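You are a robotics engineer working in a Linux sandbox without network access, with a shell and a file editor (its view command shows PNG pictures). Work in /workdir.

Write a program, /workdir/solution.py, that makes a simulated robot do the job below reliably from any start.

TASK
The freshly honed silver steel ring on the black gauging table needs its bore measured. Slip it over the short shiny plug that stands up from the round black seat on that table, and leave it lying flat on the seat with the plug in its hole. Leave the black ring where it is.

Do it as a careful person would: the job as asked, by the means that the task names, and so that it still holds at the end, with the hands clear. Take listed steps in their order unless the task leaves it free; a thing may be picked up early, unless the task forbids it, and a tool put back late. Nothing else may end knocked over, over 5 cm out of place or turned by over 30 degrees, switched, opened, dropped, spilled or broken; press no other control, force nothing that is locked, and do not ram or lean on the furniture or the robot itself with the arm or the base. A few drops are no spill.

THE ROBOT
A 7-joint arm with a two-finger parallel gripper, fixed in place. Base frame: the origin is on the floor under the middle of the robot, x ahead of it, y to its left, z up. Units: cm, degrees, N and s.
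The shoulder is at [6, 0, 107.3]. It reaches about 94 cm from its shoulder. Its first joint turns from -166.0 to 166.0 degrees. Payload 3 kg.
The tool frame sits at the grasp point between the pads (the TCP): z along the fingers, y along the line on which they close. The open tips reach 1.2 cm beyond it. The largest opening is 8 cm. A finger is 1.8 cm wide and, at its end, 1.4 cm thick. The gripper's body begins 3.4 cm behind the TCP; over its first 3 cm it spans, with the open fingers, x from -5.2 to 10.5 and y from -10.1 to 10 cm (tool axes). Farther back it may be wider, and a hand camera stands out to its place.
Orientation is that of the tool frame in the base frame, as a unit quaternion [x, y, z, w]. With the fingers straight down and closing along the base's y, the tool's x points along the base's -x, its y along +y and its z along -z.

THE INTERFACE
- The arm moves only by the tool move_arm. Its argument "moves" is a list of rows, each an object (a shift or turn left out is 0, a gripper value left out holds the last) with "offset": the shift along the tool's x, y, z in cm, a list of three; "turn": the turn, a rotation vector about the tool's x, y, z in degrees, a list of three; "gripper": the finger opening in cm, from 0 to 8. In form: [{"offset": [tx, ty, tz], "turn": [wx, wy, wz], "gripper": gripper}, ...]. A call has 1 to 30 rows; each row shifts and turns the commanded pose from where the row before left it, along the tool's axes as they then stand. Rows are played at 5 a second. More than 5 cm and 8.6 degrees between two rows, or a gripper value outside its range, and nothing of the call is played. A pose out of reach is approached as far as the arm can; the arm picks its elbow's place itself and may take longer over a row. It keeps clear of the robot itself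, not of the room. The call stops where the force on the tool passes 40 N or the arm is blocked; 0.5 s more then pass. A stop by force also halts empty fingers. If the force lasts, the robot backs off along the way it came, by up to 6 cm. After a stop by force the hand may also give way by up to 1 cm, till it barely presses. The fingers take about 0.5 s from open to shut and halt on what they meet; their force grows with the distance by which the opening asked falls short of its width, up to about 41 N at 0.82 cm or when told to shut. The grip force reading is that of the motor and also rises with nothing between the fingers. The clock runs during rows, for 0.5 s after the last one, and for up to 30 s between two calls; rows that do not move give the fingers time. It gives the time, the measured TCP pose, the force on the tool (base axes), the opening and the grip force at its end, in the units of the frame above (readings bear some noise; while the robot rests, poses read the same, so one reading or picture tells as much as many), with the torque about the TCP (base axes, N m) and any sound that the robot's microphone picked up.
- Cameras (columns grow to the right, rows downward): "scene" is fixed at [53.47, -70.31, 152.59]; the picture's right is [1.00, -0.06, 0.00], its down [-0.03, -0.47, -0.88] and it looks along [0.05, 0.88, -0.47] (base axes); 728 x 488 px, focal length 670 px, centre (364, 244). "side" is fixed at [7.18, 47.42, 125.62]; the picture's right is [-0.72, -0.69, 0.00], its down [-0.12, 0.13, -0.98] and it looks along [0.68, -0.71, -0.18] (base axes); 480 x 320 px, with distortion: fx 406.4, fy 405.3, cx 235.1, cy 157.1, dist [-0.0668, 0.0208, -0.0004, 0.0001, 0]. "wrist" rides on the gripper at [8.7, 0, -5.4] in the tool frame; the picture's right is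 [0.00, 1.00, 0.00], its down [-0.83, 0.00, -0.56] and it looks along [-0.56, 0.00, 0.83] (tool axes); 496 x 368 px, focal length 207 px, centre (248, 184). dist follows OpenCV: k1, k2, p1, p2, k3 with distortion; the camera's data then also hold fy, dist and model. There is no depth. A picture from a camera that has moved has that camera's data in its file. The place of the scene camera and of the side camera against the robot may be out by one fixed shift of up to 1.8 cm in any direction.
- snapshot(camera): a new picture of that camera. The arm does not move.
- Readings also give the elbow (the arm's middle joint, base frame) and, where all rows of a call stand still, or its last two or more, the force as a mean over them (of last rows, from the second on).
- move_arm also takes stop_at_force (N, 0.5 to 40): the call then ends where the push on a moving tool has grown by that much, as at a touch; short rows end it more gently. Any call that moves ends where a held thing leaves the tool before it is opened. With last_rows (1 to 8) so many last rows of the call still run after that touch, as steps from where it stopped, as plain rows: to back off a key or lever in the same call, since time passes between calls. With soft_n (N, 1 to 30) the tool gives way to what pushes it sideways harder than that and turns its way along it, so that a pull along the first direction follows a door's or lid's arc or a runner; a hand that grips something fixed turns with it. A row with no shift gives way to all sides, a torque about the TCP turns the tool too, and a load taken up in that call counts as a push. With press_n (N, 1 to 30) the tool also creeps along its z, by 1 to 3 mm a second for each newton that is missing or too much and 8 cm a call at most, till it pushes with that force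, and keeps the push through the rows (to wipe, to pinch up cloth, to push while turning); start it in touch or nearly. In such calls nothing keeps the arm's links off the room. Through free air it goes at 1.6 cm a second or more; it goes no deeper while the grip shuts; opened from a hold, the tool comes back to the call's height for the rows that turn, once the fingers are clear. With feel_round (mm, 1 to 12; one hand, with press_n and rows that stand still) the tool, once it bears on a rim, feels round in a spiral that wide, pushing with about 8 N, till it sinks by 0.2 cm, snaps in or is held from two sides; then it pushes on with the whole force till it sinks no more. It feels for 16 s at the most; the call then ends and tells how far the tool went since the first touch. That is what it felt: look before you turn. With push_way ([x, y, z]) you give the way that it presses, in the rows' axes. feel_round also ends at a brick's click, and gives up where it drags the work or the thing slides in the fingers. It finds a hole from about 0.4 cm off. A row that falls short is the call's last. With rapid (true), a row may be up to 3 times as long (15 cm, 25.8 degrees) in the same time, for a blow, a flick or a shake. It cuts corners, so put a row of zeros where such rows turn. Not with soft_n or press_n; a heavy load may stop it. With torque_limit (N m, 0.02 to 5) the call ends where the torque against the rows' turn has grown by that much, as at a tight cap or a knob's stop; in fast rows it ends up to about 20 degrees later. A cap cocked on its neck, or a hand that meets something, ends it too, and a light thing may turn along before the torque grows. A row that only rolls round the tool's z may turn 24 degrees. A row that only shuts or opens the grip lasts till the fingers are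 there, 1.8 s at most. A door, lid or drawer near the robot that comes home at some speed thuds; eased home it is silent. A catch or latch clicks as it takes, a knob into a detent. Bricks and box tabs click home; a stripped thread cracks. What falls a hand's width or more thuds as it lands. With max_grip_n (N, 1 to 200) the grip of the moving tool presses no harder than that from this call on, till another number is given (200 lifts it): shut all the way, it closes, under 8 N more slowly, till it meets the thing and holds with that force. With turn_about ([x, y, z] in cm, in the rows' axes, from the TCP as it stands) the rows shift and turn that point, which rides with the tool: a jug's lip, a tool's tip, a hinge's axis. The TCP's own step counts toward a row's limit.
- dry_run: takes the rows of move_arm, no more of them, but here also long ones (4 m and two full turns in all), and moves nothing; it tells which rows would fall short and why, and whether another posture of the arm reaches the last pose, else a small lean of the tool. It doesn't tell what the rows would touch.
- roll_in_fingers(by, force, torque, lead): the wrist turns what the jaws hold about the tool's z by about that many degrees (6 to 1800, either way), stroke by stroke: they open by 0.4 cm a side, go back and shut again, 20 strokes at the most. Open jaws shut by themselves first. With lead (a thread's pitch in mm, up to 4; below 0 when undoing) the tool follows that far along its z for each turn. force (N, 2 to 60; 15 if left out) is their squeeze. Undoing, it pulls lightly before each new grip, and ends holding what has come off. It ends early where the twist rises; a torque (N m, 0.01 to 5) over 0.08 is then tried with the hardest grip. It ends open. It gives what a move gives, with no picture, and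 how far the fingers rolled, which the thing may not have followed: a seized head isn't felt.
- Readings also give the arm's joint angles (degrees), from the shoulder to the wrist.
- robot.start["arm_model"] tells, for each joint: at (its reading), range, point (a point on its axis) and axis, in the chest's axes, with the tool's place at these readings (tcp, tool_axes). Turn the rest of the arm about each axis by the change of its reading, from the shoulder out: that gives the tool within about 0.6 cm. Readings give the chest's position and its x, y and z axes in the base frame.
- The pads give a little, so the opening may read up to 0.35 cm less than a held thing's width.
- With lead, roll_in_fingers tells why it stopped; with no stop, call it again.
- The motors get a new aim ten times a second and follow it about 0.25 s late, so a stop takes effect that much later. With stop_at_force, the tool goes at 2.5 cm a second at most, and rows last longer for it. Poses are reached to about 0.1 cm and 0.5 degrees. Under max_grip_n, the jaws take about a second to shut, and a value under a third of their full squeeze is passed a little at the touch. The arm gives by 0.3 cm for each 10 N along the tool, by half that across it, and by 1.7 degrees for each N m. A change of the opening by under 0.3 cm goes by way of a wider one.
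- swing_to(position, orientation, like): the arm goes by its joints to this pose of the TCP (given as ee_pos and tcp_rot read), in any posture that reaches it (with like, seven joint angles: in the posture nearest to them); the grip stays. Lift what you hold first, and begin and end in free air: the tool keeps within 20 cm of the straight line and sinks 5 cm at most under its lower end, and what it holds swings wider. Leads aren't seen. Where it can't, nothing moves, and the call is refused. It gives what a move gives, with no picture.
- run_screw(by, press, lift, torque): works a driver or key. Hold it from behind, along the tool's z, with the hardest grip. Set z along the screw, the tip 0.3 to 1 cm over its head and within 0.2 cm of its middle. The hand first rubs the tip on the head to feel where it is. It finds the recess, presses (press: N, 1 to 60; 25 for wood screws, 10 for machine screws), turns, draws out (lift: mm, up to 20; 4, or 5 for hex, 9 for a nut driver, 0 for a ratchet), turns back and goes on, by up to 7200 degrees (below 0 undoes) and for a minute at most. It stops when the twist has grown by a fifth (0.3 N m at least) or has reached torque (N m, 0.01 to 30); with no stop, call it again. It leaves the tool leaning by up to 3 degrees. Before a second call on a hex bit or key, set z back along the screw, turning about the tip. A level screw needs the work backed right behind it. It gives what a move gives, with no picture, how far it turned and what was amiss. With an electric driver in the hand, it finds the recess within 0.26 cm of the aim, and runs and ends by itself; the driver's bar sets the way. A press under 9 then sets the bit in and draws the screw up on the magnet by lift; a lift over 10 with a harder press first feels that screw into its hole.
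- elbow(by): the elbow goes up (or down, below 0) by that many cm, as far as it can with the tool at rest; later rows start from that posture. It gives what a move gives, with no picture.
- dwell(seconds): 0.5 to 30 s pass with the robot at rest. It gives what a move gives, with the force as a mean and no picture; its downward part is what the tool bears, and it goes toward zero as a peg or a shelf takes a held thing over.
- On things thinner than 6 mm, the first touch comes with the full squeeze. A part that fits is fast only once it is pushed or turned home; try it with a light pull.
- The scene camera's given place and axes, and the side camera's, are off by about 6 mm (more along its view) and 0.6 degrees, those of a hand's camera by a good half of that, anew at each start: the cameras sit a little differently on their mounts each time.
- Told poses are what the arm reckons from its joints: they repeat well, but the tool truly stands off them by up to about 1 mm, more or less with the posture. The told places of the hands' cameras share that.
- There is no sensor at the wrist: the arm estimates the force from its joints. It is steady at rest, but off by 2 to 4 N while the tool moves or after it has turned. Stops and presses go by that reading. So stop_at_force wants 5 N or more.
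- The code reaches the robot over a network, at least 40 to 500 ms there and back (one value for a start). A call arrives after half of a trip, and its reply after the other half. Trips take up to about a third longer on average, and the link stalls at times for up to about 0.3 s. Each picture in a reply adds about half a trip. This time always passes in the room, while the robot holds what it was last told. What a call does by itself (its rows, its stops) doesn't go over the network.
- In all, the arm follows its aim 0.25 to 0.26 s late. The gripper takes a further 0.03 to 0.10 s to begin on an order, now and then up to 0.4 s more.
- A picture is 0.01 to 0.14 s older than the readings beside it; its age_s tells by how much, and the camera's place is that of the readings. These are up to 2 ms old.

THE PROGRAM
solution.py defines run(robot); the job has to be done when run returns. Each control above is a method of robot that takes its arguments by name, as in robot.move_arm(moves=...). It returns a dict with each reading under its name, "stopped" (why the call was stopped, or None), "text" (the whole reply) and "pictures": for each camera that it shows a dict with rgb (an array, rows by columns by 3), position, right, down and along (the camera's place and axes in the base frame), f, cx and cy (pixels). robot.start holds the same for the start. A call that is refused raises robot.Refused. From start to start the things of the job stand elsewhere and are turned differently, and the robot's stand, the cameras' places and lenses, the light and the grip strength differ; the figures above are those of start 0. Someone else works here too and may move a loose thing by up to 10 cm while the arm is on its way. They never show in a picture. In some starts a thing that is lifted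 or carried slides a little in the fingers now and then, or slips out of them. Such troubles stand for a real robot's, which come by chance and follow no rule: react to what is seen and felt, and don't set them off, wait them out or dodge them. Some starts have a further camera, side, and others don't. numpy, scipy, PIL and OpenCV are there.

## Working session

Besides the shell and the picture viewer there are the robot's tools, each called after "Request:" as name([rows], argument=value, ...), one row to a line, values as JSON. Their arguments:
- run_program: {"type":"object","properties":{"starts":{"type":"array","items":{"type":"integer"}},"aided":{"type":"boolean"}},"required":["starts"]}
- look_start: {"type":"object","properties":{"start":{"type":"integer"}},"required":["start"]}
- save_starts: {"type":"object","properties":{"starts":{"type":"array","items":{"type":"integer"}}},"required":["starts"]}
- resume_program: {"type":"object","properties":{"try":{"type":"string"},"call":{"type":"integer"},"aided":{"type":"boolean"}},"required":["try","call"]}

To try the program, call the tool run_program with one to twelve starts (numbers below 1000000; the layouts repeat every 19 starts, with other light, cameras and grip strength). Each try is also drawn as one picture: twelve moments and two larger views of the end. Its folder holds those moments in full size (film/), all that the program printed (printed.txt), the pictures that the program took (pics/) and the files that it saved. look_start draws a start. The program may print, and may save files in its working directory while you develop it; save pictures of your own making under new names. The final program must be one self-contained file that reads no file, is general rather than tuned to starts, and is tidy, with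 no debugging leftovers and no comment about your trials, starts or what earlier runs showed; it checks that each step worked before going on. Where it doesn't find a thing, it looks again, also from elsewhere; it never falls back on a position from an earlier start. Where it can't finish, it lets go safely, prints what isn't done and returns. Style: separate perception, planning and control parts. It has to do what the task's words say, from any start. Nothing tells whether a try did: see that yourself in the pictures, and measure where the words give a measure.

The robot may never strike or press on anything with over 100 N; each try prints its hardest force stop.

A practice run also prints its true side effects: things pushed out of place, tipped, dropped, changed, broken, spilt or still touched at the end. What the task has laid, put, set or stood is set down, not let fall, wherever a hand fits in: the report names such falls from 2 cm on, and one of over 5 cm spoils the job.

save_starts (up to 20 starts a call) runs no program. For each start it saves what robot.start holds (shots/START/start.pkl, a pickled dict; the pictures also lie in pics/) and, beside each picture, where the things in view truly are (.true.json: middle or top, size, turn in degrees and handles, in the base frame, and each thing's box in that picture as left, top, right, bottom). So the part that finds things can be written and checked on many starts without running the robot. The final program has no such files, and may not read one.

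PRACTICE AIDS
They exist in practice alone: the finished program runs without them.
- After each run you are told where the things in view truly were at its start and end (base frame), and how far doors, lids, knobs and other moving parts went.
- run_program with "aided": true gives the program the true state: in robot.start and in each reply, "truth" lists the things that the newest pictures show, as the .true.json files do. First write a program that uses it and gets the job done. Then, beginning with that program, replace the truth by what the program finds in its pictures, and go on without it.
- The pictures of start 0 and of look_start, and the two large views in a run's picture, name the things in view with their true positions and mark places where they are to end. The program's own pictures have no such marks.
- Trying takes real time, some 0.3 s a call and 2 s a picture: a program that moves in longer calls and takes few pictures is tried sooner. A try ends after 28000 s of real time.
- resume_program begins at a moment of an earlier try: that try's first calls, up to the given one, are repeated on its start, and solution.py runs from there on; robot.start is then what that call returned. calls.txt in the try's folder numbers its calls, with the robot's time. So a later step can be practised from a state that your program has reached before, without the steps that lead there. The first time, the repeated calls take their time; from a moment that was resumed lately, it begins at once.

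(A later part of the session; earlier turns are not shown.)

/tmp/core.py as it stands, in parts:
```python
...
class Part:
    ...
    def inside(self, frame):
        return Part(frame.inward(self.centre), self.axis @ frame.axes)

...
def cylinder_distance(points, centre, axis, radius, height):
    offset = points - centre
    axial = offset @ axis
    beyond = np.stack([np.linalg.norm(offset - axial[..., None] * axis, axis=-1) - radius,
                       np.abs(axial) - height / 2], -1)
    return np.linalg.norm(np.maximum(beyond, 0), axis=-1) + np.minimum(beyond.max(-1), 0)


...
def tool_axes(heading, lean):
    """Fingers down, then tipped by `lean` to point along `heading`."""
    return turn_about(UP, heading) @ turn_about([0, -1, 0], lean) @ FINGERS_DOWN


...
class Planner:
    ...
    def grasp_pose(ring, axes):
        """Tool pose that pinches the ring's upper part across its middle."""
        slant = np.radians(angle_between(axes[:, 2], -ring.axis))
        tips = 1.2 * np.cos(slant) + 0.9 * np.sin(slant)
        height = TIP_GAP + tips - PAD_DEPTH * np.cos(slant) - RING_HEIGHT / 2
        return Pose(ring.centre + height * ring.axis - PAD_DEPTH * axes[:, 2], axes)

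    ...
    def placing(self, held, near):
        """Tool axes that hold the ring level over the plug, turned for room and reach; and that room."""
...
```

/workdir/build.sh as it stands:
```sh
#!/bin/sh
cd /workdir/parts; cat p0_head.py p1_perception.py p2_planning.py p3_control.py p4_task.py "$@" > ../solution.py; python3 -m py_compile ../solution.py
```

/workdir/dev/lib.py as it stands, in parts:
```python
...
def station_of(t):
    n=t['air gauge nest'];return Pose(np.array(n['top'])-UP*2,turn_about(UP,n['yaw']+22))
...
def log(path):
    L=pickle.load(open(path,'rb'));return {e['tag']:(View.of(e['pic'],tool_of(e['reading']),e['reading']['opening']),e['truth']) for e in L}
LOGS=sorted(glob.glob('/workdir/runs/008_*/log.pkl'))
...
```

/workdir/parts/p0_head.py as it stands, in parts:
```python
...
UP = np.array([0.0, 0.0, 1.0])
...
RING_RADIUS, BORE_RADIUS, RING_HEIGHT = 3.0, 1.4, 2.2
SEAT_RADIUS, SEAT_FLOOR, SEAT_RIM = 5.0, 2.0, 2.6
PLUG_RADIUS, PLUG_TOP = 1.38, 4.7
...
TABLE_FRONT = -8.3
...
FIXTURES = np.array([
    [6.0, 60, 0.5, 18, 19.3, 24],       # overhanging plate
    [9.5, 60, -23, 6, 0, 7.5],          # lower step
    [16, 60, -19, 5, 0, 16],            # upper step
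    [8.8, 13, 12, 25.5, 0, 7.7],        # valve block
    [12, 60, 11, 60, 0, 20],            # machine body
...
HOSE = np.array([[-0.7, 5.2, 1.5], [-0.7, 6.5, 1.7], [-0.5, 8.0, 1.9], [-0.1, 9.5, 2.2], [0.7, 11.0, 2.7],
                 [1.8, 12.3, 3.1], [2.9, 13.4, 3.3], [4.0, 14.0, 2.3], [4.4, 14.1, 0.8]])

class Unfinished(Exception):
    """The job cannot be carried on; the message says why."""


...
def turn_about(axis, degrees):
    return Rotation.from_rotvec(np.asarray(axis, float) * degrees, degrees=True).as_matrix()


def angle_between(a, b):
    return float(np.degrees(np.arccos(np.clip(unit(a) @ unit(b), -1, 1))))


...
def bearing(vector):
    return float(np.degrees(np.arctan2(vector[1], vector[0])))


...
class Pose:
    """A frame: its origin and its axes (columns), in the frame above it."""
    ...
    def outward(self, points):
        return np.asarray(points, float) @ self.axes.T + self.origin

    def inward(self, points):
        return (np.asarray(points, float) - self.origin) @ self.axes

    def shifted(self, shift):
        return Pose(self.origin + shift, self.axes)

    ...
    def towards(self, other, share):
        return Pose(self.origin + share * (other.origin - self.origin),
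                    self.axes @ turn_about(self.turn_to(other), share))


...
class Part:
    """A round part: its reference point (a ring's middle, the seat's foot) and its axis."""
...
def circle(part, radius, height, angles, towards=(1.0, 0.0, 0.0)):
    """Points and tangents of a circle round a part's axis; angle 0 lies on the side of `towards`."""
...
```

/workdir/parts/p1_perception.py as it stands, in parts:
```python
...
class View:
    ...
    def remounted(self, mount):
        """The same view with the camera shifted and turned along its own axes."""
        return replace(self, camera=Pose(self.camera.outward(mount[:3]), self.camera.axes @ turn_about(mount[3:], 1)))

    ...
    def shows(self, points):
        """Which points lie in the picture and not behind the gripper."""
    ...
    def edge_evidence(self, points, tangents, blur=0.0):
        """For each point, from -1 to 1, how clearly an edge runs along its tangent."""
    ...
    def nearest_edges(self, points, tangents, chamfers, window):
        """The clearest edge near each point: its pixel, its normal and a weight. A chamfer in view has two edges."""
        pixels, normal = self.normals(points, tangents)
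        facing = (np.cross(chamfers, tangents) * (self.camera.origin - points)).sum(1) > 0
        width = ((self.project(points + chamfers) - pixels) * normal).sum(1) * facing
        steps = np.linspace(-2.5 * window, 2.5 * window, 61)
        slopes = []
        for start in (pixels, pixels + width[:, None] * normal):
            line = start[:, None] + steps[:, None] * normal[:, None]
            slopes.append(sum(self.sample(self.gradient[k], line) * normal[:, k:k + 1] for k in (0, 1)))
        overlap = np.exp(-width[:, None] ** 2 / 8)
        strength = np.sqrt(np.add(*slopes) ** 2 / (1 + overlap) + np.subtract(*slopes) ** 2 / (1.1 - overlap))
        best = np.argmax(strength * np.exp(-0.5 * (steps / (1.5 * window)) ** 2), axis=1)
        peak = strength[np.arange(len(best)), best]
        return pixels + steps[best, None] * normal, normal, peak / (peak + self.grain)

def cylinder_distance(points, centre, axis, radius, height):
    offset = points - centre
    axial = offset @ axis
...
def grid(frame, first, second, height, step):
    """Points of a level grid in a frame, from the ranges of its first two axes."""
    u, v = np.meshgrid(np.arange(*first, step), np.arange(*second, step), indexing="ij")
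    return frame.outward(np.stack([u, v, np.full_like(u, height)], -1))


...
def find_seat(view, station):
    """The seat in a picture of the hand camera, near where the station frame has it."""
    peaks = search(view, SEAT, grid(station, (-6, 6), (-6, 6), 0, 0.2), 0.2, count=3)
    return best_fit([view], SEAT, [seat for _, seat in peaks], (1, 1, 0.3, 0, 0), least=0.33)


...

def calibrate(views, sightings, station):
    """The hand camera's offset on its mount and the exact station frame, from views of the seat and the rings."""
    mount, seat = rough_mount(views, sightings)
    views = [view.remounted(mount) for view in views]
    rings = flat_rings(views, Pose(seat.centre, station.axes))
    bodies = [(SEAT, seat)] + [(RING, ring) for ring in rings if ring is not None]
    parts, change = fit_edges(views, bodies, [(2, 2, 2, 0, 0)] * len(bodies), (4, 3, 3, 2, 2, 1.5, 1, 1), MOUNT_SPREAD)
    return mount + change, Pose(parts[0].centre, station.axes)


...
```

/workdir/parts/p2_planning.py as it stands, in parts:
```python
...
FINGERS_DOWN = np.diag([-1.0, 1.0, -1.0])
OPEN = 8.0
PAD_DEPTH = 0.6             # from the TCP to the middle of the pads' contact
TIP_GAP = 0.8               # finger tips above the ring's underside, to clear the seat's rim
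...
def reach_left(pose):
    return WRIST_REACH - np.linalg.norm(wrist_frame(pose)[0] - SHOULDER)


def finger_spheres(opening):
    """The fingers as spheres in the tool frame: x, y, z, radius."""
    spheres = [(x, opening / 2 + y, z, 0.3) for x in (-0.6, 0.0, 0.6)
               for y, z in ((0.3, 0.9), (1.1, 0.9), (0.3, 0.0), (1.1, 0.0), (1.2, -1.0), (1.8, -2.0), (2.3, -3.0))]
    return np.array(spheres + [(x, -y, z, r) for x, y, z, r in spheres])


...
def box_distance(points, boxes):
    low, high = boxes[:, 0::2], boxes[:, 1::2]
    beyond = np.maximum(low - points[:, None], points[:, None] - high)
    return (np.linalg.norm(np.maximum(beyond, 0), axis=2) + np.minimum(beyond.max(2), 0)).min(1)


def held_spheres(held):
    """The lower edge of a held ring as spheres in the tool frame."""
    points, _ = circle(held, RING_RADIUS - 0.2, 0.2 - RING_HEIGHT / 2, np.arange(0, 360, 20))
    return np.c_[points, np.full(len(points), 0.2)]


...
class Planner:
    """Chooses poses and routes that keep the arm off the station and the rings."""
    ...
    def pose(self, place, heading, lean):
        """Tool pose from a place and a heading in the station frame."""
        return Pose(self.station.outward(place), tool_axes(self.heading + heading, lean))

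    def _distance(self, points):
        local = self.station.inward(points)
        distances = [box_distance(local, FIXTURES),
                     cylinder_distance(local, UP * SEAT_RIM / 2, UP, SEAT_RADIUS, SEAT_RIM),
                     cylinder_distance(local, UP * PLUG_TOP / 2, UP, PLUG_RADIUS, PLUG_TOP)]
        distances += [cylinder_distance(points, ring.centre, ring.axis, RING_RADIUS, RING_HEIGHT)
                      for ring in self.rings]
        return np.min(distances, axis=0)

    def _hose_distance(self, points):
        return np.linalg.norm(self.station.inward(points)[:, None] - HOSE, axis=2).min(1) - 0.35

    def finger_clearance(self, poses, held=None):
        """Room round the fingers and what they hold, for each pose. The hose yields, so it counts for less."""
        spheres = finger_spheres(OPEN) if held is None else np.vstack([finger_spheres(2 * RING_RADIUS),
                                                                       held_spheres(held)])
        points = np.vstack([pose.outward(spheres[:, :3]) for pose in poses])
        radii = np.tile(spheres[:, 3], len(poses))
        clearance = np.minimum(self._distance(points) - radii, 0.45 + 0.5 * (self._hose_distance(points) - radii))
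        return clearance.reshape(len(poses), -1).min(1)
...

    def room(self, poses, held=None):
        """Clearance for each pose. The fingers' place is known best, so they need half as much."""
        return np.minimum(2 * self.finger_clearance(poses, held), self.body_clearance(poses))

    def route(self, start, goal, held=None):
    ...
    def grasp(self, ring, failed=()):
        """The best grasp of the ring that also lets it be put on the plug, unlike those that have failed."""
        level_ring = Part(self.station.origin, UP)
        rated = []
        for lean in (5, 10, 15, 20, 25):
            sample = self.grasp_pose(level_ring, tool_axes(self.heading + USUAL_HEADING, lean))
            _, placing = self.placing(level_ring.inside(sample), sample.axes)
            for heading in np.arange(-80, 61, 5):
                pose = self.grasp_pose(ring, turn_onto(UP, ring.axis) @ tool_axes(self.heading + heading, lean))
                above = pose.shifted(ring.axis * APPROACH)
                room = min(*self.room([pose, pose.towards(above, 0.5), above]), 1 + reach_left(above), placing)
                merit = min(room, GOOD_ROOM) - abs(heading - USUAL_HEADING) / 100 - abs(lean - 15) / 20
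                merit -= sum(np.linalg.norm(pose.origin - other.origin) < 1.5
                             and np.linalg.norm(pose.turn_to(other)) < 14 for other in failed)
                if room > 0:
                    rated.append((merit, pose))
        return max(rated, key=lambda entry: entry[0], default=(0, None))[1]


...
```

```bash
cd /workdir; python3 - <<'E'
import re
p='parts/p1_perception.py';s=open(p).read()
s=s.replace('''def calibrate(views, sightings, station):''','''def squared_up(station, views):
    """The station frame turned so that its front edge lies on the one in the hand camera's pictures."""
    frames = [Pose(station.origin, station.axes @ turn_about(UP, turn)) for turn in np.arange(-4, 4.1, 0.2)]
    lines = np.array([grid(frame, (TABLE_FRONT - 0.6, TABLE_FRONT + 0.6), (-18, 22), 0, 0.15) for frame in frames])
    evidence = sum(view.edge_evidence(lines, station.axes[:, 1]) * view.shows(lines) for view in views)
    return frames[np.argmax(evidence.mean(2).max(1))]


def calibrate(views, sightings, station):''')
s=s.replace('''    return mount + change, Pose(parts[0].centre, station.axes)
''','''    views = [view.remounted(change) for view in views]
    return mount + change, squared_up(Pose(parts[0].centre, station.axes), views)
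''')
s=s.replace('''        return pixels + steps[best, None] * normal, normal, peak / (peak + self.grain)

def''','''        return pixels + steps[best, None] * normal, normal, peak / (peak + self.grain)


def''')
open(p,'w').write(s)
p='parts/p0_head.py';s=open(p).read()
a=s.index('HOSE = ');b=s.index('class Unfinished')
s=s[:a]+'''HOSE = np.array([[0, 5.2, 1.2], [0, 8.0, 1.3], [0.2, 9.0, 1.3], [0.6, 10.0, 1.5], [1.2, 11.0, 1.95], [2.1, 12.0, 2.5],
                 [3.4, 13.0, 2.9], [4.2, 13.5, 2.5], [4.8, 13.8, 1.9], [5.2, 14.0, 0.3]])
HOSE_RADIUS = 0.33


'''+s[b:]
open(p,'w').write(s)
E
cat > dev/t_head2.py <<'E'
from lib import *
from multiprocessing import Pool
def one(f):
    rng=np.random.default_rng(abs(hash(f))%1000)
    L=log(f);T={};[T.update(L[f'view{k}'][1]) for k in range(5)];st0=station_of(T)
    V=[L[f'view{k}'][0] for k in range(5)];st=Pose(st0.origin+np.r_[rng.normal(0,1.5,2),0],st0.axes@turn_about(UP,rng.uniform(-2,2)))
    S=[find_seat(v,st) for v in V]
    m,st=calibrate([v for v,s in zip(V,S) if s],[s for s in S if s],st)
    t0=time.time();V=[v.remounted(m) for v in V];s2=squared_up(st,V)
    return f'{f[-15:-8]} {bearing(st.axes[:,0])-bearing(st0.axes[:,0]):.2f} {time.time()-t0:.2f}'
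with Pool(2) as p: print('\n'.join(p.map(one,LOGS)))
E
cd dev; OMP_NUM_THREADS=1 python3 t_head2.py
```

```text
start21 -0.24 0.10
start24 -0.43 0.11
start25 -0.44 0.11
start26 0.45 0.11
start27 -0.40 0.11
start28 -0.43 0.15
start29 -0.31 0.10
start30 -0.50 0.11
start31 -0.57 0.11
start32 -0.11 0.10
start33 -0.74 0.11
start34 -0.48 0.11
```

```bash
cd /workdir; python3 - <<'E'
p='dev/t_hose3.py';s=open(p).read()
s=s.replace("    keep=[]\n","    st=squared_up(st,V[:5]);print(bearing(st.axes[:,0]),n[10]);keep=[]\n")
open(p,'w').write(s)
E
cd dev; OMP_NUM_THREADS=1 python3 t_hose3.py | head -40
```

```text
22.099999999999998 22.7
/workdir/runs/009_start38 11
6 [-0.7  6.   1.4] 0.5
7 [-0.1  7.   1.1] 0.98
8 [-0.2  8.   1.2] 0.95
9 [0.2 9.  1.1] 0.9
9.5 [0.3 9.5 1.2] 0.89
10 [ 0.5 10.   1.3] 0.8
10.5 [ 0.7 10.5  1.9] 0.75
11 [ 1.  11.   2.2] 0.86
11.5 [ 1.5 11.5  2.3] 0.97
12 [ 2.  12.   2.5] 0.98
12.5 [ 2.7 12.5  2.7] 0.97
13 [ 3.1 13.   2.9] 0.99
13.3 [ 3.5 13.3  2.8] 0.99
1.5 [ 5.1 13.9  1.5] 0.9
2 [ 4.5 13.6  2. ] 0.97
2.5 [ 4.  13.5  2.5] 0.98
3 [ 3.5 13.3  3. ] 0.97
-23.300000000000004 -22.1
/workdir/runs/009_start40 9
6 [-0.9  6.   1.9] 0.32
7 [0.  7.  1.3] 0.53
8 [-0.2  8.   1.4] 0.68
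9 [-0.2  9.   1.5] 0.76
9.5 [0.  9.5 1.5] 0.85
10 [ 0.4 10.   1.4] 0.88
10.5 [ 0.7 10.5  1.6] 0.88
11 [ 1.1 11.   1.7] 0.87
11.5 [ 1.6 11.5  1.7] 0.82
12 [ 2.  12.   2.3] 0.82
12.5 [ 2.7 12.5  2.7] 0.95
13 [ 3.4 13.   2.8] 0.97
13.3 [ 3.8 13.3  2.7] 0.97
1.5 [ 5.  14.   1.5] 0.96
2 [ 4.5 13.8  2. ] 0.99
2.5 [ 4.1 13.6  2.5] 0.98
3 [ 3.5 13.1  3. ] 0.93
21.200000000000003 21.6
/workdir/runs/009_start52 9
```

```bash
cd /workdir; python3 - <<'E'
p='parts/p0_head.py';s=open(p).read()
a=s.index('HOSE = ');b=s.index('class Unfinished')
s=s[:a]+'''HOSE = np.array([[-0.2, 5.2, 1.25], [-0.2, 8.0, 1.3], [0, 9.0, 1.3], [0.45, 10.0, 1.45], [1.05, 11.0, 1.95],
                 [2.0, 12.0, 2.45], [3.3, 13.0, 2.9], [4.05, 13.55, 2.5], [4.7, 13.8, 1.8], [5.1, 14.0, 0.3]])
HOSE_RADIUS = 0.33


'''+s[b:]
open(p,'w').write(s)
p='parts/p2_planning.py';s=open(p).read()
a=s.index('    def _distance(self');b=s.index('    def room(self')
s=s[:a]+'''    def _distance(self, points):
        local = self.station.inward(points)
        distances = [box_distance(local, FIXTURES), line_distance(local, HOSE) - HOSE_RADIUS,
                     cylinder_distance(local, UP * SEAT_RIM / 2, UP, SEAT_RADIUS, SEAT_RIM),
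                     cylinder_distance(local, UP * PLUG_TOP / 2, UP, PLUG_RADIUS, PLUG_TOP)]
        distances += [cylinder_distance(points, ring.centre, ring.axis, RING_RADIUS, RING_HEIGHT)
                      for ring in self.rings]
        return np.min(distances, axis=0)

    def finger_clearance(self, poses, spheres):
        points = np.vstack([pose.outward(spheres[:, :3]) for pose in poses])
        return (self._distance(points).reshape(len(poses), -1) - spheres[:, 3]).min(1)

    def body_clearance(self, poses):
        points, radii = (np.concatenate(part) for part in zip(*map(body_spheres, poses)))
        table = box_distance(self.station.inward(points), np.array([[TABLE_FRONT, 60, -31, 62, -90, 0]]))
        return (np.minimum(self._distance(points), table) - radii).reshape(len(poses), -1).min(1)

'''+s[b:]
s=s.replace('''        return np.minimum(2 * self.finger_clearance(poses, held), self.body_clearance(poses))
''','''        fingers = finger_spheres(OPEN) if held is None else np.vstack([finger_spheres(SHUT), held_spheres(held)])
        return np.minimum(2 * self.finger_clearance(poses, fingers), self.body_clearance(poses))
''')
s=s.replace('''OPEN = 8.0
''','''OPEN, SHUT = 8.0, 2 * RING_RADIUS
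''')
s=s.replace('''def held_spheres(held):''','''def line_distance(points, line):
    starts, steps = line[:-1], np.diff(line, axis=0)
    offsets = points[:, None] - starts
    shares = np.clip((offsets * steps).sum(2) / (steps ** 2).sum(1), 0, 1)
    return np.linalg.norm(offsets - shares[..., None] * steps, axis=2).min(1)


def held_spheres(held):''')
s=s.replace('''                room = min(*self.room([pose, pose.towards(above, 0.5), above]), 1 + reach_left(above), placing)
''','''                way = [pose, pose.towards(above, 0.5), above]
                room = min(*self.room(way), *2 * self.finger_clearance(way, finger_spheres(SHUT)),
                           1 + reach_left(above), placing)
''')
open(p,'w').write(s)
E
cat > dev/t_map.py <<'E'
from lib import *
from multiprocessing import Pool
def desc(P,ring):
    g=P.grasp(ring)
    if g is None: return '     --     '
    way=[g,g.shifted(UP),g.shifted(2.2*UP)]
    return f'{round(bearing(-g.axes[:,0])-P.heading):4d}/{round(angle_between(g.axes[:,2],-UP)):2d} {min(P.room(way).min(),2*P.finger_clearance(way,finger_spheres(6)).min()):4.1f}'
if __name__=='__main__':
  for name,_,t,tool in list(starts())[:19]:
    st=station_of(t);r=st.inward(t['honed ring']['centre']);b=r+[.22,11.25,0] if name!='shot0' else np.array([5,20.7,1.1])
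    P=Planner(st,[Part(st.outward(b),UP)]);t0=time.time();print(name,r,desc(P,Part(st.outward(r),UP)),round(time.time()-t0,1))
  st=Pose(np.array([81.1,1.4,95.5]),turn_about(UP,22));P=Planner(st,[])
  def row(v):
    o=f'{v:4.0f} '
    for u in np.arange(-6,9,2.):
        c=st.outward([u,v,1.1]);Q,_=circle(Part(c,UP),3,0,np.arange(0,360,15));Q=np.vstack([Q,Q+UP,Q-UP,[c]])
        o+=('     xx     ' if P._distance(Q).min()<0 else desc(P,Part(c,UP)))+'|'
    return o
  print('     '+''.join(f'{u:8.0f}     ' for u in np.arange(-6,9,2.)))
  with Pool(2) as p: print('\n'.join(p.map(row,np.arange(-10,25,2.))))
E
cd dev; OMP_NUM_THREADS=1 python3 t_map.py
```

```text
shot0 [-1.66 12.97  1.1 ]    0/25  0.5 0.4
shot1 [-4.51  6.46  1.1 ]  -30/15  2.1 0.3
shot2 [-4.38  6.72  1.1 ]  -30/15  1.8 0.3
shot3 [-4.03  7.96  1.1 ]  -40/15  1.1 0.3
shot4 [-4.64  6.4   1.1 ]  -25/15  1.9 0.3
shot5 [-3.95  7.85  1.1 ]  -30/ 5  1.8 0.3
shot6 [-4.28  7.02  1.1 ]  -35/15  1.7 0.3
shot7 [-3.58  8.69  1.1 ]  -40/10  1.5 0.3
shot8 [-3.72  8.41  1.1 ]  -40/10  1.5 0.3
shot9 [-3.35  9.33  1.1 ]  -40/ 5  1.6 0.3
shot10 [-4.16  7.25  1.1 ]  -35/15  1.5 0.3
shot11 [-3.2  9.7  1.1]  -45/10  1.6 0.3
shot12 [-3.35  9.33  1.1 ]  -40/ 5  1.7 0.3
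shot13 [-3.61  8.68  1.1 ]  -35/ 5  1.8 0.3
shot14 [-2.82 10.63  1.1 ]  -40/ 5  1.4 0.3
shot15 [-3.36  9.44  1.1 ]  -45/10  1.4 0.3
shot16 [-3.5   9.27  1.1 ]  -45/10  1.4 0.3
shot17 [-4.64  6.4   1.1 ]  -25/15  1.9 0.3
shot18 [-4.64  6.4   1.1 ]  -25/15  1.9 0.3
           -6           -4           -2            0            2            4            6            8     
 -10      xx     |     xx     |     xx     |     xx     |     xx     |     xx     |     xx     |     xx     |
  -8  -80/15  1.6| -75/10  1.3| -70/10  1.1| -70/15  0.0|     --     |     xx     |     xx     |     xx     |
  -6   60/ 5  1.7|     xx     |     xx     |     xx     |     xx     |     xx     |     xx     |     xx     |
  -4      xx     |     xx     |     xx     |     xx     |     xx     |     xx     |     xx     |     xx     |
  -2      xx     |     xx     |     xx     |     xx     |     xx     |     xx     |     xx     |     xx     |
   0      xx     |     xx     |     xx     |     xx     |     xx     |     xx     |     xx     |     xx     |
   2      xx     |     xx     |     xx     |     xx     |     xx     |     xx     |     xx     |     xx     |
   4      xx     |     xx     |     xx     |     xx     |     xx     |     xx     |     xx     |     xx     |
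   6  -20/15  2.6|     xx     |     xx     |     xx     |     xx     |     xx     |     --     |     xx     |
   8  -10/15  1.9| -35/ 5  2.0|     xx     |     xx     |     xx     |     --     |     --     |     xx     |
  10   -5/15  2.1| -50/10  1.7|     xx     |     xx     |     xx     |     xx     |     --     |     xx     |
  12   -5/15  2.1|  10/15  2.0|     xx     |  30/20  1.1|     xx     |     xx     |     xx     |     xx     |
  14    0/15  1.9|  20/15  1.7|   0/25  0.8|     xx     |     xx     |     --     |     xx     |     xx     |
  16   15/25  1.8|  50/25  1.7|  20/25  0.4|     --     |     --     |     --     |     xx     |     xx     |
  18   30/25  1.7|  45/25  0.9|  60/25  0.9|  45/25  0.0|     --     |     --     |     xx     |     xx     |
  20    0/25  1.3|  -5/25  0.0|     --     |     --     |     --     |     --     |     xx     |     xx     |
  22    0/25  1.3|   5/25  0.0|     --     |     --     |     --     |     --     |     xx     |     xx     |
  24    5/20  1.0|   5/25  0.3|     --     |     --     |     --     |     --     |     xx     |     xx     |
```

```bash
cd /workdir/dev; cat > t_l0.py <<'E'
from lib import *
st=Pose(np.array([86.1,1.4,95.5]),turn_about(UP,21.7));P=Planner(st,[Part(st.outward([5,20.7,1.1]),UP)])
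ring=Part(st.outward([-1.7,13,1.1]),UP)
for lean in (5,10,15,20,25,30,35):
    o=f'{lean:3d} '
    for h in range(-60,31,10):
        g=P.grasp_pose(ring,tool_axes(P.heading+h,lean));way=[g,g.shifted(UP),g.shifted(2.2*UP)]
        o+=f'{h:4d}:{min(P.finger_clearance(way,finger_spheres(o_)).min() for o_ in (6,8)):4.1f}/{P.body_clearance(way).min():4.1f} |'
    s=P.grasp_pose(Part(st.origin,UP),tool_axes(P.heading-20,lean));print(o,round(P.placing(Part(st.origin,UP).inside(s),s.axes)[1],1))
E
OMP_NUM_THREADS=1 python3 t_l0.py
```

```text
  5  -60: 1.2/-0.3 | -50: 1.8/-0.2 | -40: 1.8/ 0.0 | -30: 1.8/ 0.3 | -20: 1.7/-0.6 | -10: 1.1/-1.1 |   0: 0.2/-1.1 |  10:-0.6/-1.1 |  20:-0.5/-1.0 |  30:-0.4/-0.1 | -0.0
 10  -60: 1.1/-1.8 | -50: 1.8/-1.4 | -40: 1.8/-1.0 | -30: 1.8/-0.6 | -20: 1.7/-1.1 | -10: 1.1/-1.1 |   0: 0.2/-1.1 |  10:-0.6/-1.0 |  20:-0.5/-0.2 |  30:-0.5/ 0.9 | 1.9
 15  -60: 1.1/-3.2 | -50: 1.8/-2.7 | -40: 1.8/-2.0 | -30: 1.8/-1.2 | -20: 1.7/-0.9 | -10: 1.1/-0.9 |   0: 0.2/-0.9 |  10:-0.5/-0.2 |  20:-0.5/ 0.8 |  30:-0.5/ 1.9 | 2.7
 20  -60: 1.1/-4.5 | -50: 1.7/-3.3 | -40: 1.8/-2.2 | -30: 1.8/-1.2 | -20: 1.7/-0.7 | -10: 1.1/-0.7 |   0: 0.3/-0.2 |  10:-0.3/ 0.7 |  20:-0.5/ 1.8 |  30:-0.5/ 2.5 | 2.7
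 25  -60: 1.1/-4.4 | -50: 1.7/-3.3 | -40: 1.8/-2.2 | -30: 1.8/-1.2 | -20: 1.7/-0.3 | -10: 1.1/-0.3 |   0: 0.3/ 0.7 |  10:-0.2/ 1.7 |  20:-0.4/ 2.2 |  30:-0.5/ 1.9 | 2.6
 30  -60: 1.1/-4.2 | -50: 1.7/-3.3 | -40: 1.8/-2.2 | -30: 1.8/-1.1 | -20: 1.7/ 0.0 | -10: 1.1/ 0.6 |   0: 0.3/ 1.7 |  10:-0.1/ 2.3 |  20:-0.5/ 1.9 |  30:-0.5/ 1.3 | 2.6
 35  -60: 1.2/-3.5 | -50: 1.6/-2.7 | -40: 1.8/-1.7 | -30: 1.8/-0.6 | -20: 1.8/ 0.5 | -10: 1.2/ 1.5 |   0: 0.4/ 2.0 |  10:-0.1/ 1.9 |  20:-0.5/ 1.5 |  30:-0.5/ 0.8 | 1.8
```

```bash
cd /workdir; python3 - <<'E'
p='parts/dbg_trace.py';s=open(p).read()
s=s.replace("_J = []\n","_J = []\ndef _p(*a):\n    with open('trace.txt', 'a') as f: print(*a, file=f)\n").replace(": print('",": _p('")
s+='''
_print = print
def print(*a, **k):
    _print(*a, **k)
    if not k: _p(*a)
'''
open(p,'w').write(s)
E
./build.sh dbg_trace.py; cat parts/dbg_trace.py | head -12
```

```text
import functools, time as _t
np.set_printoptions(precision=2, suppress=True)
_J = []
def _p(*a):
    with open('trace.txt', 'a') as f: print(*a, file=f)
def _fmt(p):
    st = _J[0].station
    return None if p is None else f"{st.inward(p.centre)} tilt {p.tilt:.1f}"
def _wrap(cls, name, after):
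    f = getattr(cls, name)
```

Request:
run_program(starts=[57,58,60,61,73,74,75,76])

```text
start 57: the program ran to its end; ended at 140 s after 57 calls; force stops 0; side effects: none; picture: runs/010_start57/film.png
truly, at the start (base frame, cm): honed ring middle [79.7, 12.8, 96.6], turned -87.0 degrees; air gauge nest top [86.1, 1.4, 97.5], turned 0.0 degrees
truly, at the end (base frame, cm): honed ring middle [86.1, 1.4, 98.6], turned -86.0 degrees; air gauge nest top [86.1, 1.4, 97.5], turned 0.0 degrees; gauge button middle [91.0, -12.8, 99.9], slid to -0.0 (shut 0.0, open 0.4); zero button middle [94.0, -20.2, 99.9], slid to -0.0 (shut 0.0, open 0.4); gauge air valve middle [75.2, -3.0, 76.6], turned to 0.0 degrees (shut 0.0, open 90.0); master ring middle [82.8, 22.5, 96.6], turned 0.0 degrees
truly, parts that move: gauge button slides from 0 (shut) to 4 (open) mm: -0 at the start, -0 to -0 on the way, -0 at the end; gauge air valve turns from 0 (shut) to 90 (open) degrees: 0 at the start, 0 to 0 on the way, 0 at the end; zero button slides from 0 (shut) to 4 (open) mm: -0 at the start, -0 to -0 on the way, -0 at the end
Trying again: the ring could not be brought over the plug.
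Done: the silver ring lies flat on the seat with the plug in its bore.

start 58: the program ran to its end; ended at 103 s after 39 calls; force stops 0; side effects: none; picture: runs/010_start58/film.png
truly, at the start (base frame, cm): honed ring middle [74.5, 5.7, 96.6], turned 0.0 degrees; air gauge nest top [81.1, 1.4, 97.5], turned 0.0 degrees
truly, at the end (base frame, cm): honed ring middle [81.1, 1.4, 98.6], turned 0.0 degrees; air gauge nest top [81.1, 1.4, 97.5], turned 0.0 degrees; gauge button middle [86.0, -12.8, 99.9], slid to -0.0 (shut 0.0, open 0.4); master ring middle [70.5, 16.2, 96.6], turned 0.0 degrees; zero button middle [89.0, -20.2, 99.9], slid to -0.0 (shut 0.0, open 0.4); gauge air valve middle [70.2, -3.0, 76.6], turned to 0.0 degrees (shut 0.0, open 90.0)
truly, parts that move: gauge button slides from 0 (shut) to 4 (open) mm: -0 at the start, -0 to -0 on the way, -0 at the end; zero button slides from 0 (shut) to 4 (open) mm: -0 at the start, -0 to -0 on the way, -0 at the end; gauge air valve turns from 0 (shut) to 90 (open) degrees: 0 at the start, 0 to 0 on the way, 0 at the end
Done: the silver ring lies flat on the seat with the plug in its bore.

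start 60: the program ran to its end; ended at 92 s after 41 calls; force stops 0; side effects: none; picture: runs/010_start60/film.png
truly, at the start (base frame, cm): honed ring middle [57.8, -54.6, 96.6], turned -45.0 degrees; air gauge nest top [58.4, -63.5, 97.5], turned -45.0 degrees; master ring middle [62.4, -44.3, 96.6], turned -45.0 degrees
truly, at the end (base frame, cm): honed ring middle [58.4, -63.5, 98.6], turned -25.0 degrees; air gauge nest top [58.4, -63.5, 97.5], turned -45.0 degrees; gauge button middle [51.8, -77.0, 99.9], slid to -0.0 (shut 0.0, open 0.4); zero button middle [48.6, -84.3, 99.9], slid to -0.0 (shut 0.0, open 0.4); master ring middle [62.4, -44.3, 96.6], turned -45.0 degrees; gauge air valve middle [47.5, -58.8, 76.6], turned to 0.0 degrees (shut 0.0, open 90.0)
truly, parts that move: gauge button slides from 0 (shut) to 4 (open) mm: -0 at the start, -0 to -0 on the way, -0 at the end; zero button slides from 0 (shut) to 4 (open) mm: -0 at the start, -0 to -0 on the way, -0 at the end; gauge air valve turns from 0 (shut) to 90 (open) degrees: 0 at the start, 0 to 0 on the way, 0 at the end
Done: the silver ring lies flat on the seat with the plug in its bore.

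start 61: the program ran to its end; ended at 98 s after 41 calls; force stops 0; side effects: none; picture: runs/010_start61/film.png
truly, at the start (base frame, cm): honed ring middle [69.4, 5.6, 96.6], turned 0.0 degrees; air gauge nest top [76.1, 1.4, 97.5], turned 0.0 degrees; gauge button middle [81.0, -12.8, 99.9], slid to -0.0 (shut 0.0, open 0.4); zero button middle [84.0, -20.2, 99.9], slid to -0.0 (shut 0.0, open 0.4); master ring middle [65.5, 16.1, 96.6], turned 0.0 degrees
truly, at the end (base frame, cm): honed ring middle [76.1, 1.4, 98.6], turned 0.0 degrees; air gauge nest top [76.1, 1.4, 97.5], turned 0.0 degrees; gauge button middle [81.0, -12.8, 99.9], slid to -0.0 (shut 0.0, open 0.4); master ring middle [65.5, 16.1, 96.6], turned 0.0 degrees; zero button middle [84.0, -20.2, 99.9], slid to -0.0 (shut 0.0, open 0.4); gauge air valve middle [65.2, -3.0, 76.6], turned to 0.0 degrees (shut 0.0, open 90.0)
truly, parts that move: gauge button slides from 0 (shut) to 4 (open) mm: -0 at the start, -0 to -0 on the way, -0 at the end; zero button slides from 0 (shut) to 4 (open) mm: -0 at the start, -0 to -0 on the way, -0 at the end; gauge air valve turns from 0 (shut) to 90 (open) degrees: 0 at the start, 0 to 0 on the way, 0 at the end
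Done: the silver ring lies flat on the seat with the plug in its bore.

start 73: the program ran to its end; ended at 96 s after 37 calls; force stops 0; side effects: none; picture: runs/010_start73/film.png
truly, at the start (base frame, cm): honed ring middle [58.8, -46.5, 96.6], turned -45.0 degrees; air gauge nest top [58.4, -56.4, 97.5], turned -45.0 degrees; master ring middle [63.4, -36.3, 96.6], turned -45.0 degrees
truly, at the end (base frame, cm): honed ring middle [58.4, -56.4, 98.6], turned -25.0 degrees; air gauge nest top [58.4, -56.4, 97.5], turned -45.0 degrees; gauge button middle [51.8, -69.9, 99.9], slid to -0.0 (shut 0.0, open 0.4); zero button middle [48.6, -77.2, 99.9], slid to -0.0 (shut 0.0, open 0.4); master ring middle [63.4, -36.3, 96.6], turned -45.0 degrees; gauge air valve middle [47.5, -51.8, 76.6], turned to 0.0 degrees (shut 0.0, open 90.0)
truly, parts that move: gauge button slides from 0 (shut) to 4 (open) mm: -0 at the start, -0 to -0 on the way, -0 at the end; zero button slides from 0 (shut) to 4 (open) mm: -0 at the start, -0 to -0 on the way, -0 at the end; gauge air valve turns from 0 (shut) to 90 (open) degrees: 0 at the start, 0 to 0 on the way, 0 at the end
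Done: the silver ring lies flat on the seat with the plug in its bore.

start 74: the program ran to its end; ended at 105 s after 39 calls; force stops 0; side effects: none; picture: runs/010_start74/film.png
truly, at the start (base frame, cm): honed ring middle [74.4, 5.6, 96.6], turned 0.0 degrees; air gauge nest top [81.1, 1.4, 97.5], turned 0.0 degrees; master ring middle [70.5, 16.1, 96.6], turned 0.0 degrees
truly, at the end (base frame, cm): honed ring middle [81.1, 1.4, 98.6], turned 2.0 degrees; air gauge nest top [81.1, 1.4, 97.5], turned 0.0 degrees; gauge button middle [86.0, -12.8, 99.9], slid to -0.0 (shut 0.0, open 0.4); master ring middle [70.5, 16.1, 96.6], turned 0.0 degrees; zero button middle [89.0, -20.2, 99.9], slid to -0.0 (shut 0.0, open 0.4); gauge air valve middle [70.2, -3.0, 76.6], turned to 0.0 degrees (shut 0.0, open 90.0)
truly, parts that move: gauge button slides from 0 (shut) to 4 (open) mm: -0 at the start, -0 to -0 on the way, -0 at the end; gauge air valve turns from 0 (shut) to 90 (open) degrees: 0 at the start, 0 to 0 on the way, 0 at the end; zero button slides from 0 (shut) to 4 (open) mm: -0 at the start, -0 to -0 on the way, -0 at the end
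Done: the silver ring lies flat on the seat with the plug in its bore.

start 75: the program ran to its end; ended at 88 s after 39 calls; force stops 0; side effects: none; picture: runs/010_start75/film.png
truly, at the start (base frame, cm): honed ring middle [74.4, 5.6, 96.6], turned 0.0 degrees; air gauge nest top [81.1, 1.4, 97.5], turned 0.0 degrees; master ring middle [70.5, 16.1, 96.6], turned 0.0 degrees
truly, at the end (base frame, cm): honed ring middle [81.1, 1.4, 98.6], turned 0.0 degrees; air gauge nest top [81.1, 1.4, 97.5], turned 0.0 degrees; gauge button middle [86.0, -12.8, 99.9], slid to -0.0 (shut 0.0, open 0.4); master ring middle [70.5, 16.1, 96.6], turned 0.0 degrees; zero button middle [89.0, -20.2, 99.9], slid to -0.0 (shut 0.0, open 0.4); gauge air valve middle [70.2, -3.0, 76.6], turned to 0.0 degrees (shut 0.0, open 90.0)
truly, parts that move: gauge button slides from 0 (shut) to 4 (open) mm: -0 at the start, -0 to -0 on the way, -0 at the end; zero button slides from 0 (shut) to 4 (open) mm: -0 at the start, -0 to -0 on the way, -0 at the end; gauge air valve turns from 0 (shut) to 90 (open) degrees: 0 at the start, 0 to 0 on the way, 0 at the end
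Done: the silver ring lies flat on the seat with the plug in its bore.

start 76: the program ran to its end; ended at 109 s after 41 calls; force stops 0; side effects: none; picture: runs/010_start76/film.png
truly, at the start (base frame, cm): honed ring middle [79.7, 12.8, 96.6], turned -87.0 degrees; air gauge nest top [86.1, 1.4, 97.5], turned 0.0 degrees
truly, at the end (base frame, cm): honed ring middle [86.1, 1.4, 98.6], turned -84.0 degrees; air gauge nest top [86.1, 1.4, 97.5], turned 0.0 degrees; gauge button middle [91.0, -12.8, 99.9], slid to -0.0 (shut 0.0, open 0.4); zero button middle [94.0, -20.2, 99.9], slid to -0.0 (shut 0.0, open 0.4); gauge air valve middle [75.2, -3.0, 76.6], turned to 0.0 degrees (shut 0.0, open 90.0); master ring middle [82.8, 22.5, 96.6], turned 0.0 degrees
truly, parts that move: gauge button slides from 0 (shut) to 4 (open) mm: -0 at the start, -0 to -0 on the way, -0 at the end; zero button slides from 0 (shut) to 4 (open) mm: -0 at the start, -0 to -0 on the way, -0 at the end; gauge air valve turns from 0 (shut) to 90 (open) degrees: 0 at the start, 0 to 0 on the way, 0 at the end
Done: the silver ring lies flat on the seat with the plug in its bore.
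```

```bash
cd /workdir; for s in 57 76 58 74; do echo == $s; cat runs/010_start$s/trace.txt; done; grep -h grasp runs/010*/trace.txt
```

```text
== 57
survey 45.6 [-0.23  0.03 -0.74  0.52 -0.03 -0.27] [86.    1.33 95.59] 22.0 silver [-1.69 12.96  1.1 ] tilt 0.0 black [ 4.81 20.79  1.1 ] tilt 0.0
grasp [-1.65 12.99  1.08] tilt 0.0 heading 0 lean 25 room [0.49]
  held 60.5 mouth [-1.64 12.96 -0.02] tilt 0.1 in tool [ 0.36 -0.02  1.19] Fz -0.6
  held 62.7 mouth [-1.7  12.97  2.12] tilt 0.1 in tool [ 0.41 -0.    1.2 ] Fz -3.4
  held 62.7 mouth [-1.7  12.96  2.11] tilt 0.1 in tool [ 0.41 -0.01  1.2 ] Fz -3.4
  held 62.7 mouth [-1.69 12.96  2.11] tilt 0.1 in tool [ 0.41 -0.01  1.21] Fz -3.4
  held 62.7 mouth [-1.69 12.96  2.11] tilt 0.1 in tool [ 0.41 -0.01  1.21] Fz -3.4
Trying again: the ring could not be brought over the plug.
find 81.4 silver [-1.7 12.9  1.1] tilt 0.0 black [ 4.79 20.82  1.1 ] tilt 0.0
grasp [-1.66 12.88  1.08] tilt 0.0 heading 0 lean 25 room [0.51]
  held 94.8 mouth [-1.63 12.87 -0.03] tilt 0.1 in tool [ 0.23 -0.01  1.24] Fz -0.4
  held 96.9 mouth [-1.6  12.89  2.12] tilt 0.2 in tool [ 0.24 -0.    1.2 ] Fz -3.5
  held 104.5 mouth [-0.02  0.01  5.94] tilt 0.1 in tool [0.27 0.   1.18] Fz -3.8
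  held 106.1 mouth [ 0.04 -0.02  5.44] tilt 0.1 in tool [ 0.22 -0.01  1.21] Fz -3.1
  held 107.6 mouth [ 0.   -0.01  4.95] tilt 0.1 in tool [ 0.26 -0.01  1.2 ] Fz -3.5
  held 109.1 mouth [-0.   -0.02  4.43] tilt 0.3 in tool [ 0.24 -0.02  1.29] Fz -4.4
  held 110.7 mouth [-0.04  0.01  4.29] tilt 0.3 in tool [0.24 0.01 1.25] Fz -3.8
  held 112.1 mouth [0.02 0.01 4.19] tilt 0.3 in tool [0.24 0.   1.21] Fz -2.9
  held 113.5 mouth [0.03 0.01 3.96] tilt 0.3 in tool [ 0.25 -0.01  1.19] Fz -4.0
  held 115.0 mouth [0.05 0.   3.8 ] tilt 0.1 in tool [ 0.24 -0.02  1.23] Fz -3.8
   play 120.9 ['turn_about', 'press_n', 'push_way']  F [4.3, 1.5, 1.7] open 5.95
  held 120.9 mouth [0.12 0.02 1.95] tilt 0.1 in tool [ 0.18 -0.    1.24] Fz 1.7
find 129.7 silver [0.   0.01 3.08] tilt 0.7 black [ 4.82 20.81  1.1 ] tilt 0.0
Done: the silver ring lies flat on the seat with the plug in its bore.
== 76
survey 43.5 [ 0.12 -0.02  0.08  0.3  -0.15 -0.28] [86.03  1.16 95.46] 21.6 silver [-1.75 13.04  1.1 ] tilt 0.0 black [ 4.81 20.9   1.1 ] tilt 0.0
grasp [-1.75 12.98  1.09] tilt 0.0 heading 0 lean 25 room [0.68]
  held 60.5 mouth [-1.74 12.91 -0.01] tilt 0.2 in tool [ 0.22 -0.06  1.23] Fz -0.5
  held 62.9 mouth [-1.77 12.89  2.23] tilt 0.1 in tool [ 0.27 -0.04  1.23] Fz -5.3
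  held 70.4 mouth [-0.06 -0.01  5.58] tilt 1.0 in tool [ 0.43 -0.08  1.49] Fz -2.3
  held 72.2 mouth [0.02 0.02 5.41] tilt 0.4 in tool [ 0.4  -0.05  1.46] Fz -4.2
  held 73.9 mouth [ 0.01 -0.03  4.98] tilt 0.2 in tool [ 0.46 -0.07  1.47] Fz -2.8
  held 75.9 mouth [0.02 0.   4.52] tilt 0.2 in tool [ 0.44 -0.06  1.46] Fz -3.7
  held 77.6 mouth [ 0.03 -0.02  4.28] tilt 0.4 in tool [ 0.46 -0.07  1.48] Fz -3.2
  held 79.4 mouth [ 0.02 -0.02  4.09] tilt 0.2 in tool [ 0.45 -0.06  1.48] Fz -3.5
  held 80.9 mouth [ 0.02 -0.02  3.98] tilt 0.2 in tool [ 0.44 -0.06  1.47] Fz -4.0
  held 82.5 mouth [ 0.   -0.02  3.87] tilt 0.3 in tool [ 0.48 -0.06  1.46] Fz -3.8
   play 88.6 ['turn_about', 'press_n', 'push_way']  F [5.1, -0.5, 1.6] open 5.98
  held 88.6 mouth [-0.   -0.03  1.96] tilt 0.0 in tool [ 0.46 -0.08  1.42] Fz 1.6
find 98.2 silver [ 0.   -0.    3.11] tilt 0.3 black [ 4.81 20.83  1.1 ] tilt 0.0
Done: the silver ring lies flat on the seat with the plug in its bore.
== 58
survey 41.0 [ 0.01  0.15 -0.25  0.51 -0.16  0.23] [81.35  1.31 95.63] 21.8 silver [-4.58  6.48  1.1 ] tilt 0.0 black [-4.35 17.72  1.09] tilt 0.0
grasp [-4.54  6.4   1.1 ] tilt 0.0 heading -25 lean 15 room [1.74]
  held 54.1 mouth [-4.69  6.33  0.02] tilt 0.2 in tool [ 0.18 -0.14  1.09] Fz -1.2
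  held 56.8 mouth [-4.68  6.31  2.2 ] tilt 0.2 in tool [ 0.21 -0.16  1.1 ] Fz -2.4
  held 63.1 mouth [-0.03 -0.04  5.99] tilt 0.1 in tool [ 0.17 -0.16  1.13] Fz -4.6
  held 65.3 mouth [0.07 0.04 5.38] tilt 0.1 in tool [ 0.14 -0.15  1.11] Fz -3.3
  held 67.3 mouth [ 0.01 -0.01  4.99] tilt 0.4 in tool [ 0.17 -0.16  1.09] Fz -3.2
  held 69.3 mouth [ 0.01 -0.03  4.51] tilt 0.2 in tool [ 0.18 -0.18  1.1 ] Fz -4.3
  held 71.4 mouth [ 0.01 -0.04  4.36] tilt 0.2 in tool [ 0.18 -0.15  1.11] Fz -4.5
  held 73.3 mouth [ 0.   -0.03  4.19] tilt 0.5 in tool [ 0.19 -0.15  1.09] Fz -2.1
  held 75.1 mouth [-0.02 -0.01  3.82] tilt 0.3 in tool [ 0.29 -0.14  1.42] Fz -2.1
   play 81.4 ['turn_about', 'press_n', 'push_way']  F [1.7, -1.7, 1.1] open 5.98
  held 81.4 mouth [ 0.03 -0.03  1.97] tilt 0.4 in tool [ 0.17 -0.15  1.08] Fz 1.1
find 91.5 silver [-0.   -0.    3.06] tilt 0.4 black [-4.29 17.79  0.94] tilt 0.0
Done: the silver ring lies flat on the seat with the plug in its bore.
== 74
survey 42.1 [0.42 0.29 0.15 0.44 0.05 0.33] [81.06  1.25 95.53] 21.6 silver [-4.66  6.41  1.1 ] tilt 0.0 black [-4.35 17.75  0.99] tilt 0.0
grasp [-4.7   6.39  1.15] tilt 0.0 heading -25 lean 15 room [2.04]
  held 55.5 mouth [-4.9   6.25  0.05] tilt 0.2 in tool [ 0.2  -0.17  1.04] Fz -1.3
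  held 58.4 mouth [-4.84  6.15  2.11] tilt 0.4 in tool [ 0.17 -0.18  1.08] Fz -3.0
  held 64.8 mouth [-0.    0.02  5.88] tilt 0.2 in tool [ 0.28 -0.15  1.27] Fz -3.6
  held 67.0 mouth [-0.01  0.03  5.4 ] tilt 0.2 in tool [ 0.24 -0.18  1.31] Fz -2.9
  held 69.1 mouth [-0.01  0.    4.95] tilt 0.2 in tool [ 0.27 -0.19  1.33] Fz -3.9
  held 71.2 mouth [ 0.03 -0.03  4.54] tilt 0.4 in tool [ 0.28 -0.17  1.26] Fz -3.4
  held 73.3 mouth [ 0.04 -0.05  4.37] tilt 0.4 in tool [ 0.28 -0.18  1.29] Fz -4.0
  held 75.4 mouth [-0.02  0.01  4.27] tilt 0.2 in tool [ 0.25 -0.18  1.25] Fz -2.7
  held 77.5 mouth [-0.04  0.    3.82] tilt 0.5 in tool [ 0.38 -0.19  1.67] Fz 1.8
   play 83.9 ['turn_about', 'press_n', 'push_way']  F [0.8, 0.6, -1.0] open 5.98
  held 83.9 mouth [-0. -0.  2.] tilt 0.2 in tool [ 0.24 -0.18  1.27] Fz -1.0
find 93.3 silver [0.   0.01 3.09] tilt 0.9 black [-4.36 17.7   1.02] tilt 0.0
Done: the silver ring lies flat on the seat with the plug in its bore.
grasp [-1.65 12.99  1.08] tilt 0.0 heading 0 lean 25 room [0.49]
grasp [-1.66 12.88  1.08] tilt 0.0 heading 0 lean 25 room [0.51]
grasp [-4.54  6.4   1.1 ] tilt 0.0 heading -25 lean 15 room [1.74]
grasp [-3.85  7.92  1.09] tilt 0.0 heading -40 lean 15 room [1.18]
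grasp [-4.65  6.37  1.1 ] tilt 0.0 heading -25 lean 15 room [1.94]
grasp [-3.49  9.22  1.13] tilt 0.0 heading -45 lean 10 room [1.61]
grasp [-4.7   6.39  1.15] tilt 0.0 heading -25 lean 15 room [2.04]
grasp [-4.69  6.36  1.11] tilt 0.0 heading -25 lean 15 room [2.01]
grasp [-1.75 12.98  1.09] tilt 0.0 heading 0 lean 25 room [0.68]
```

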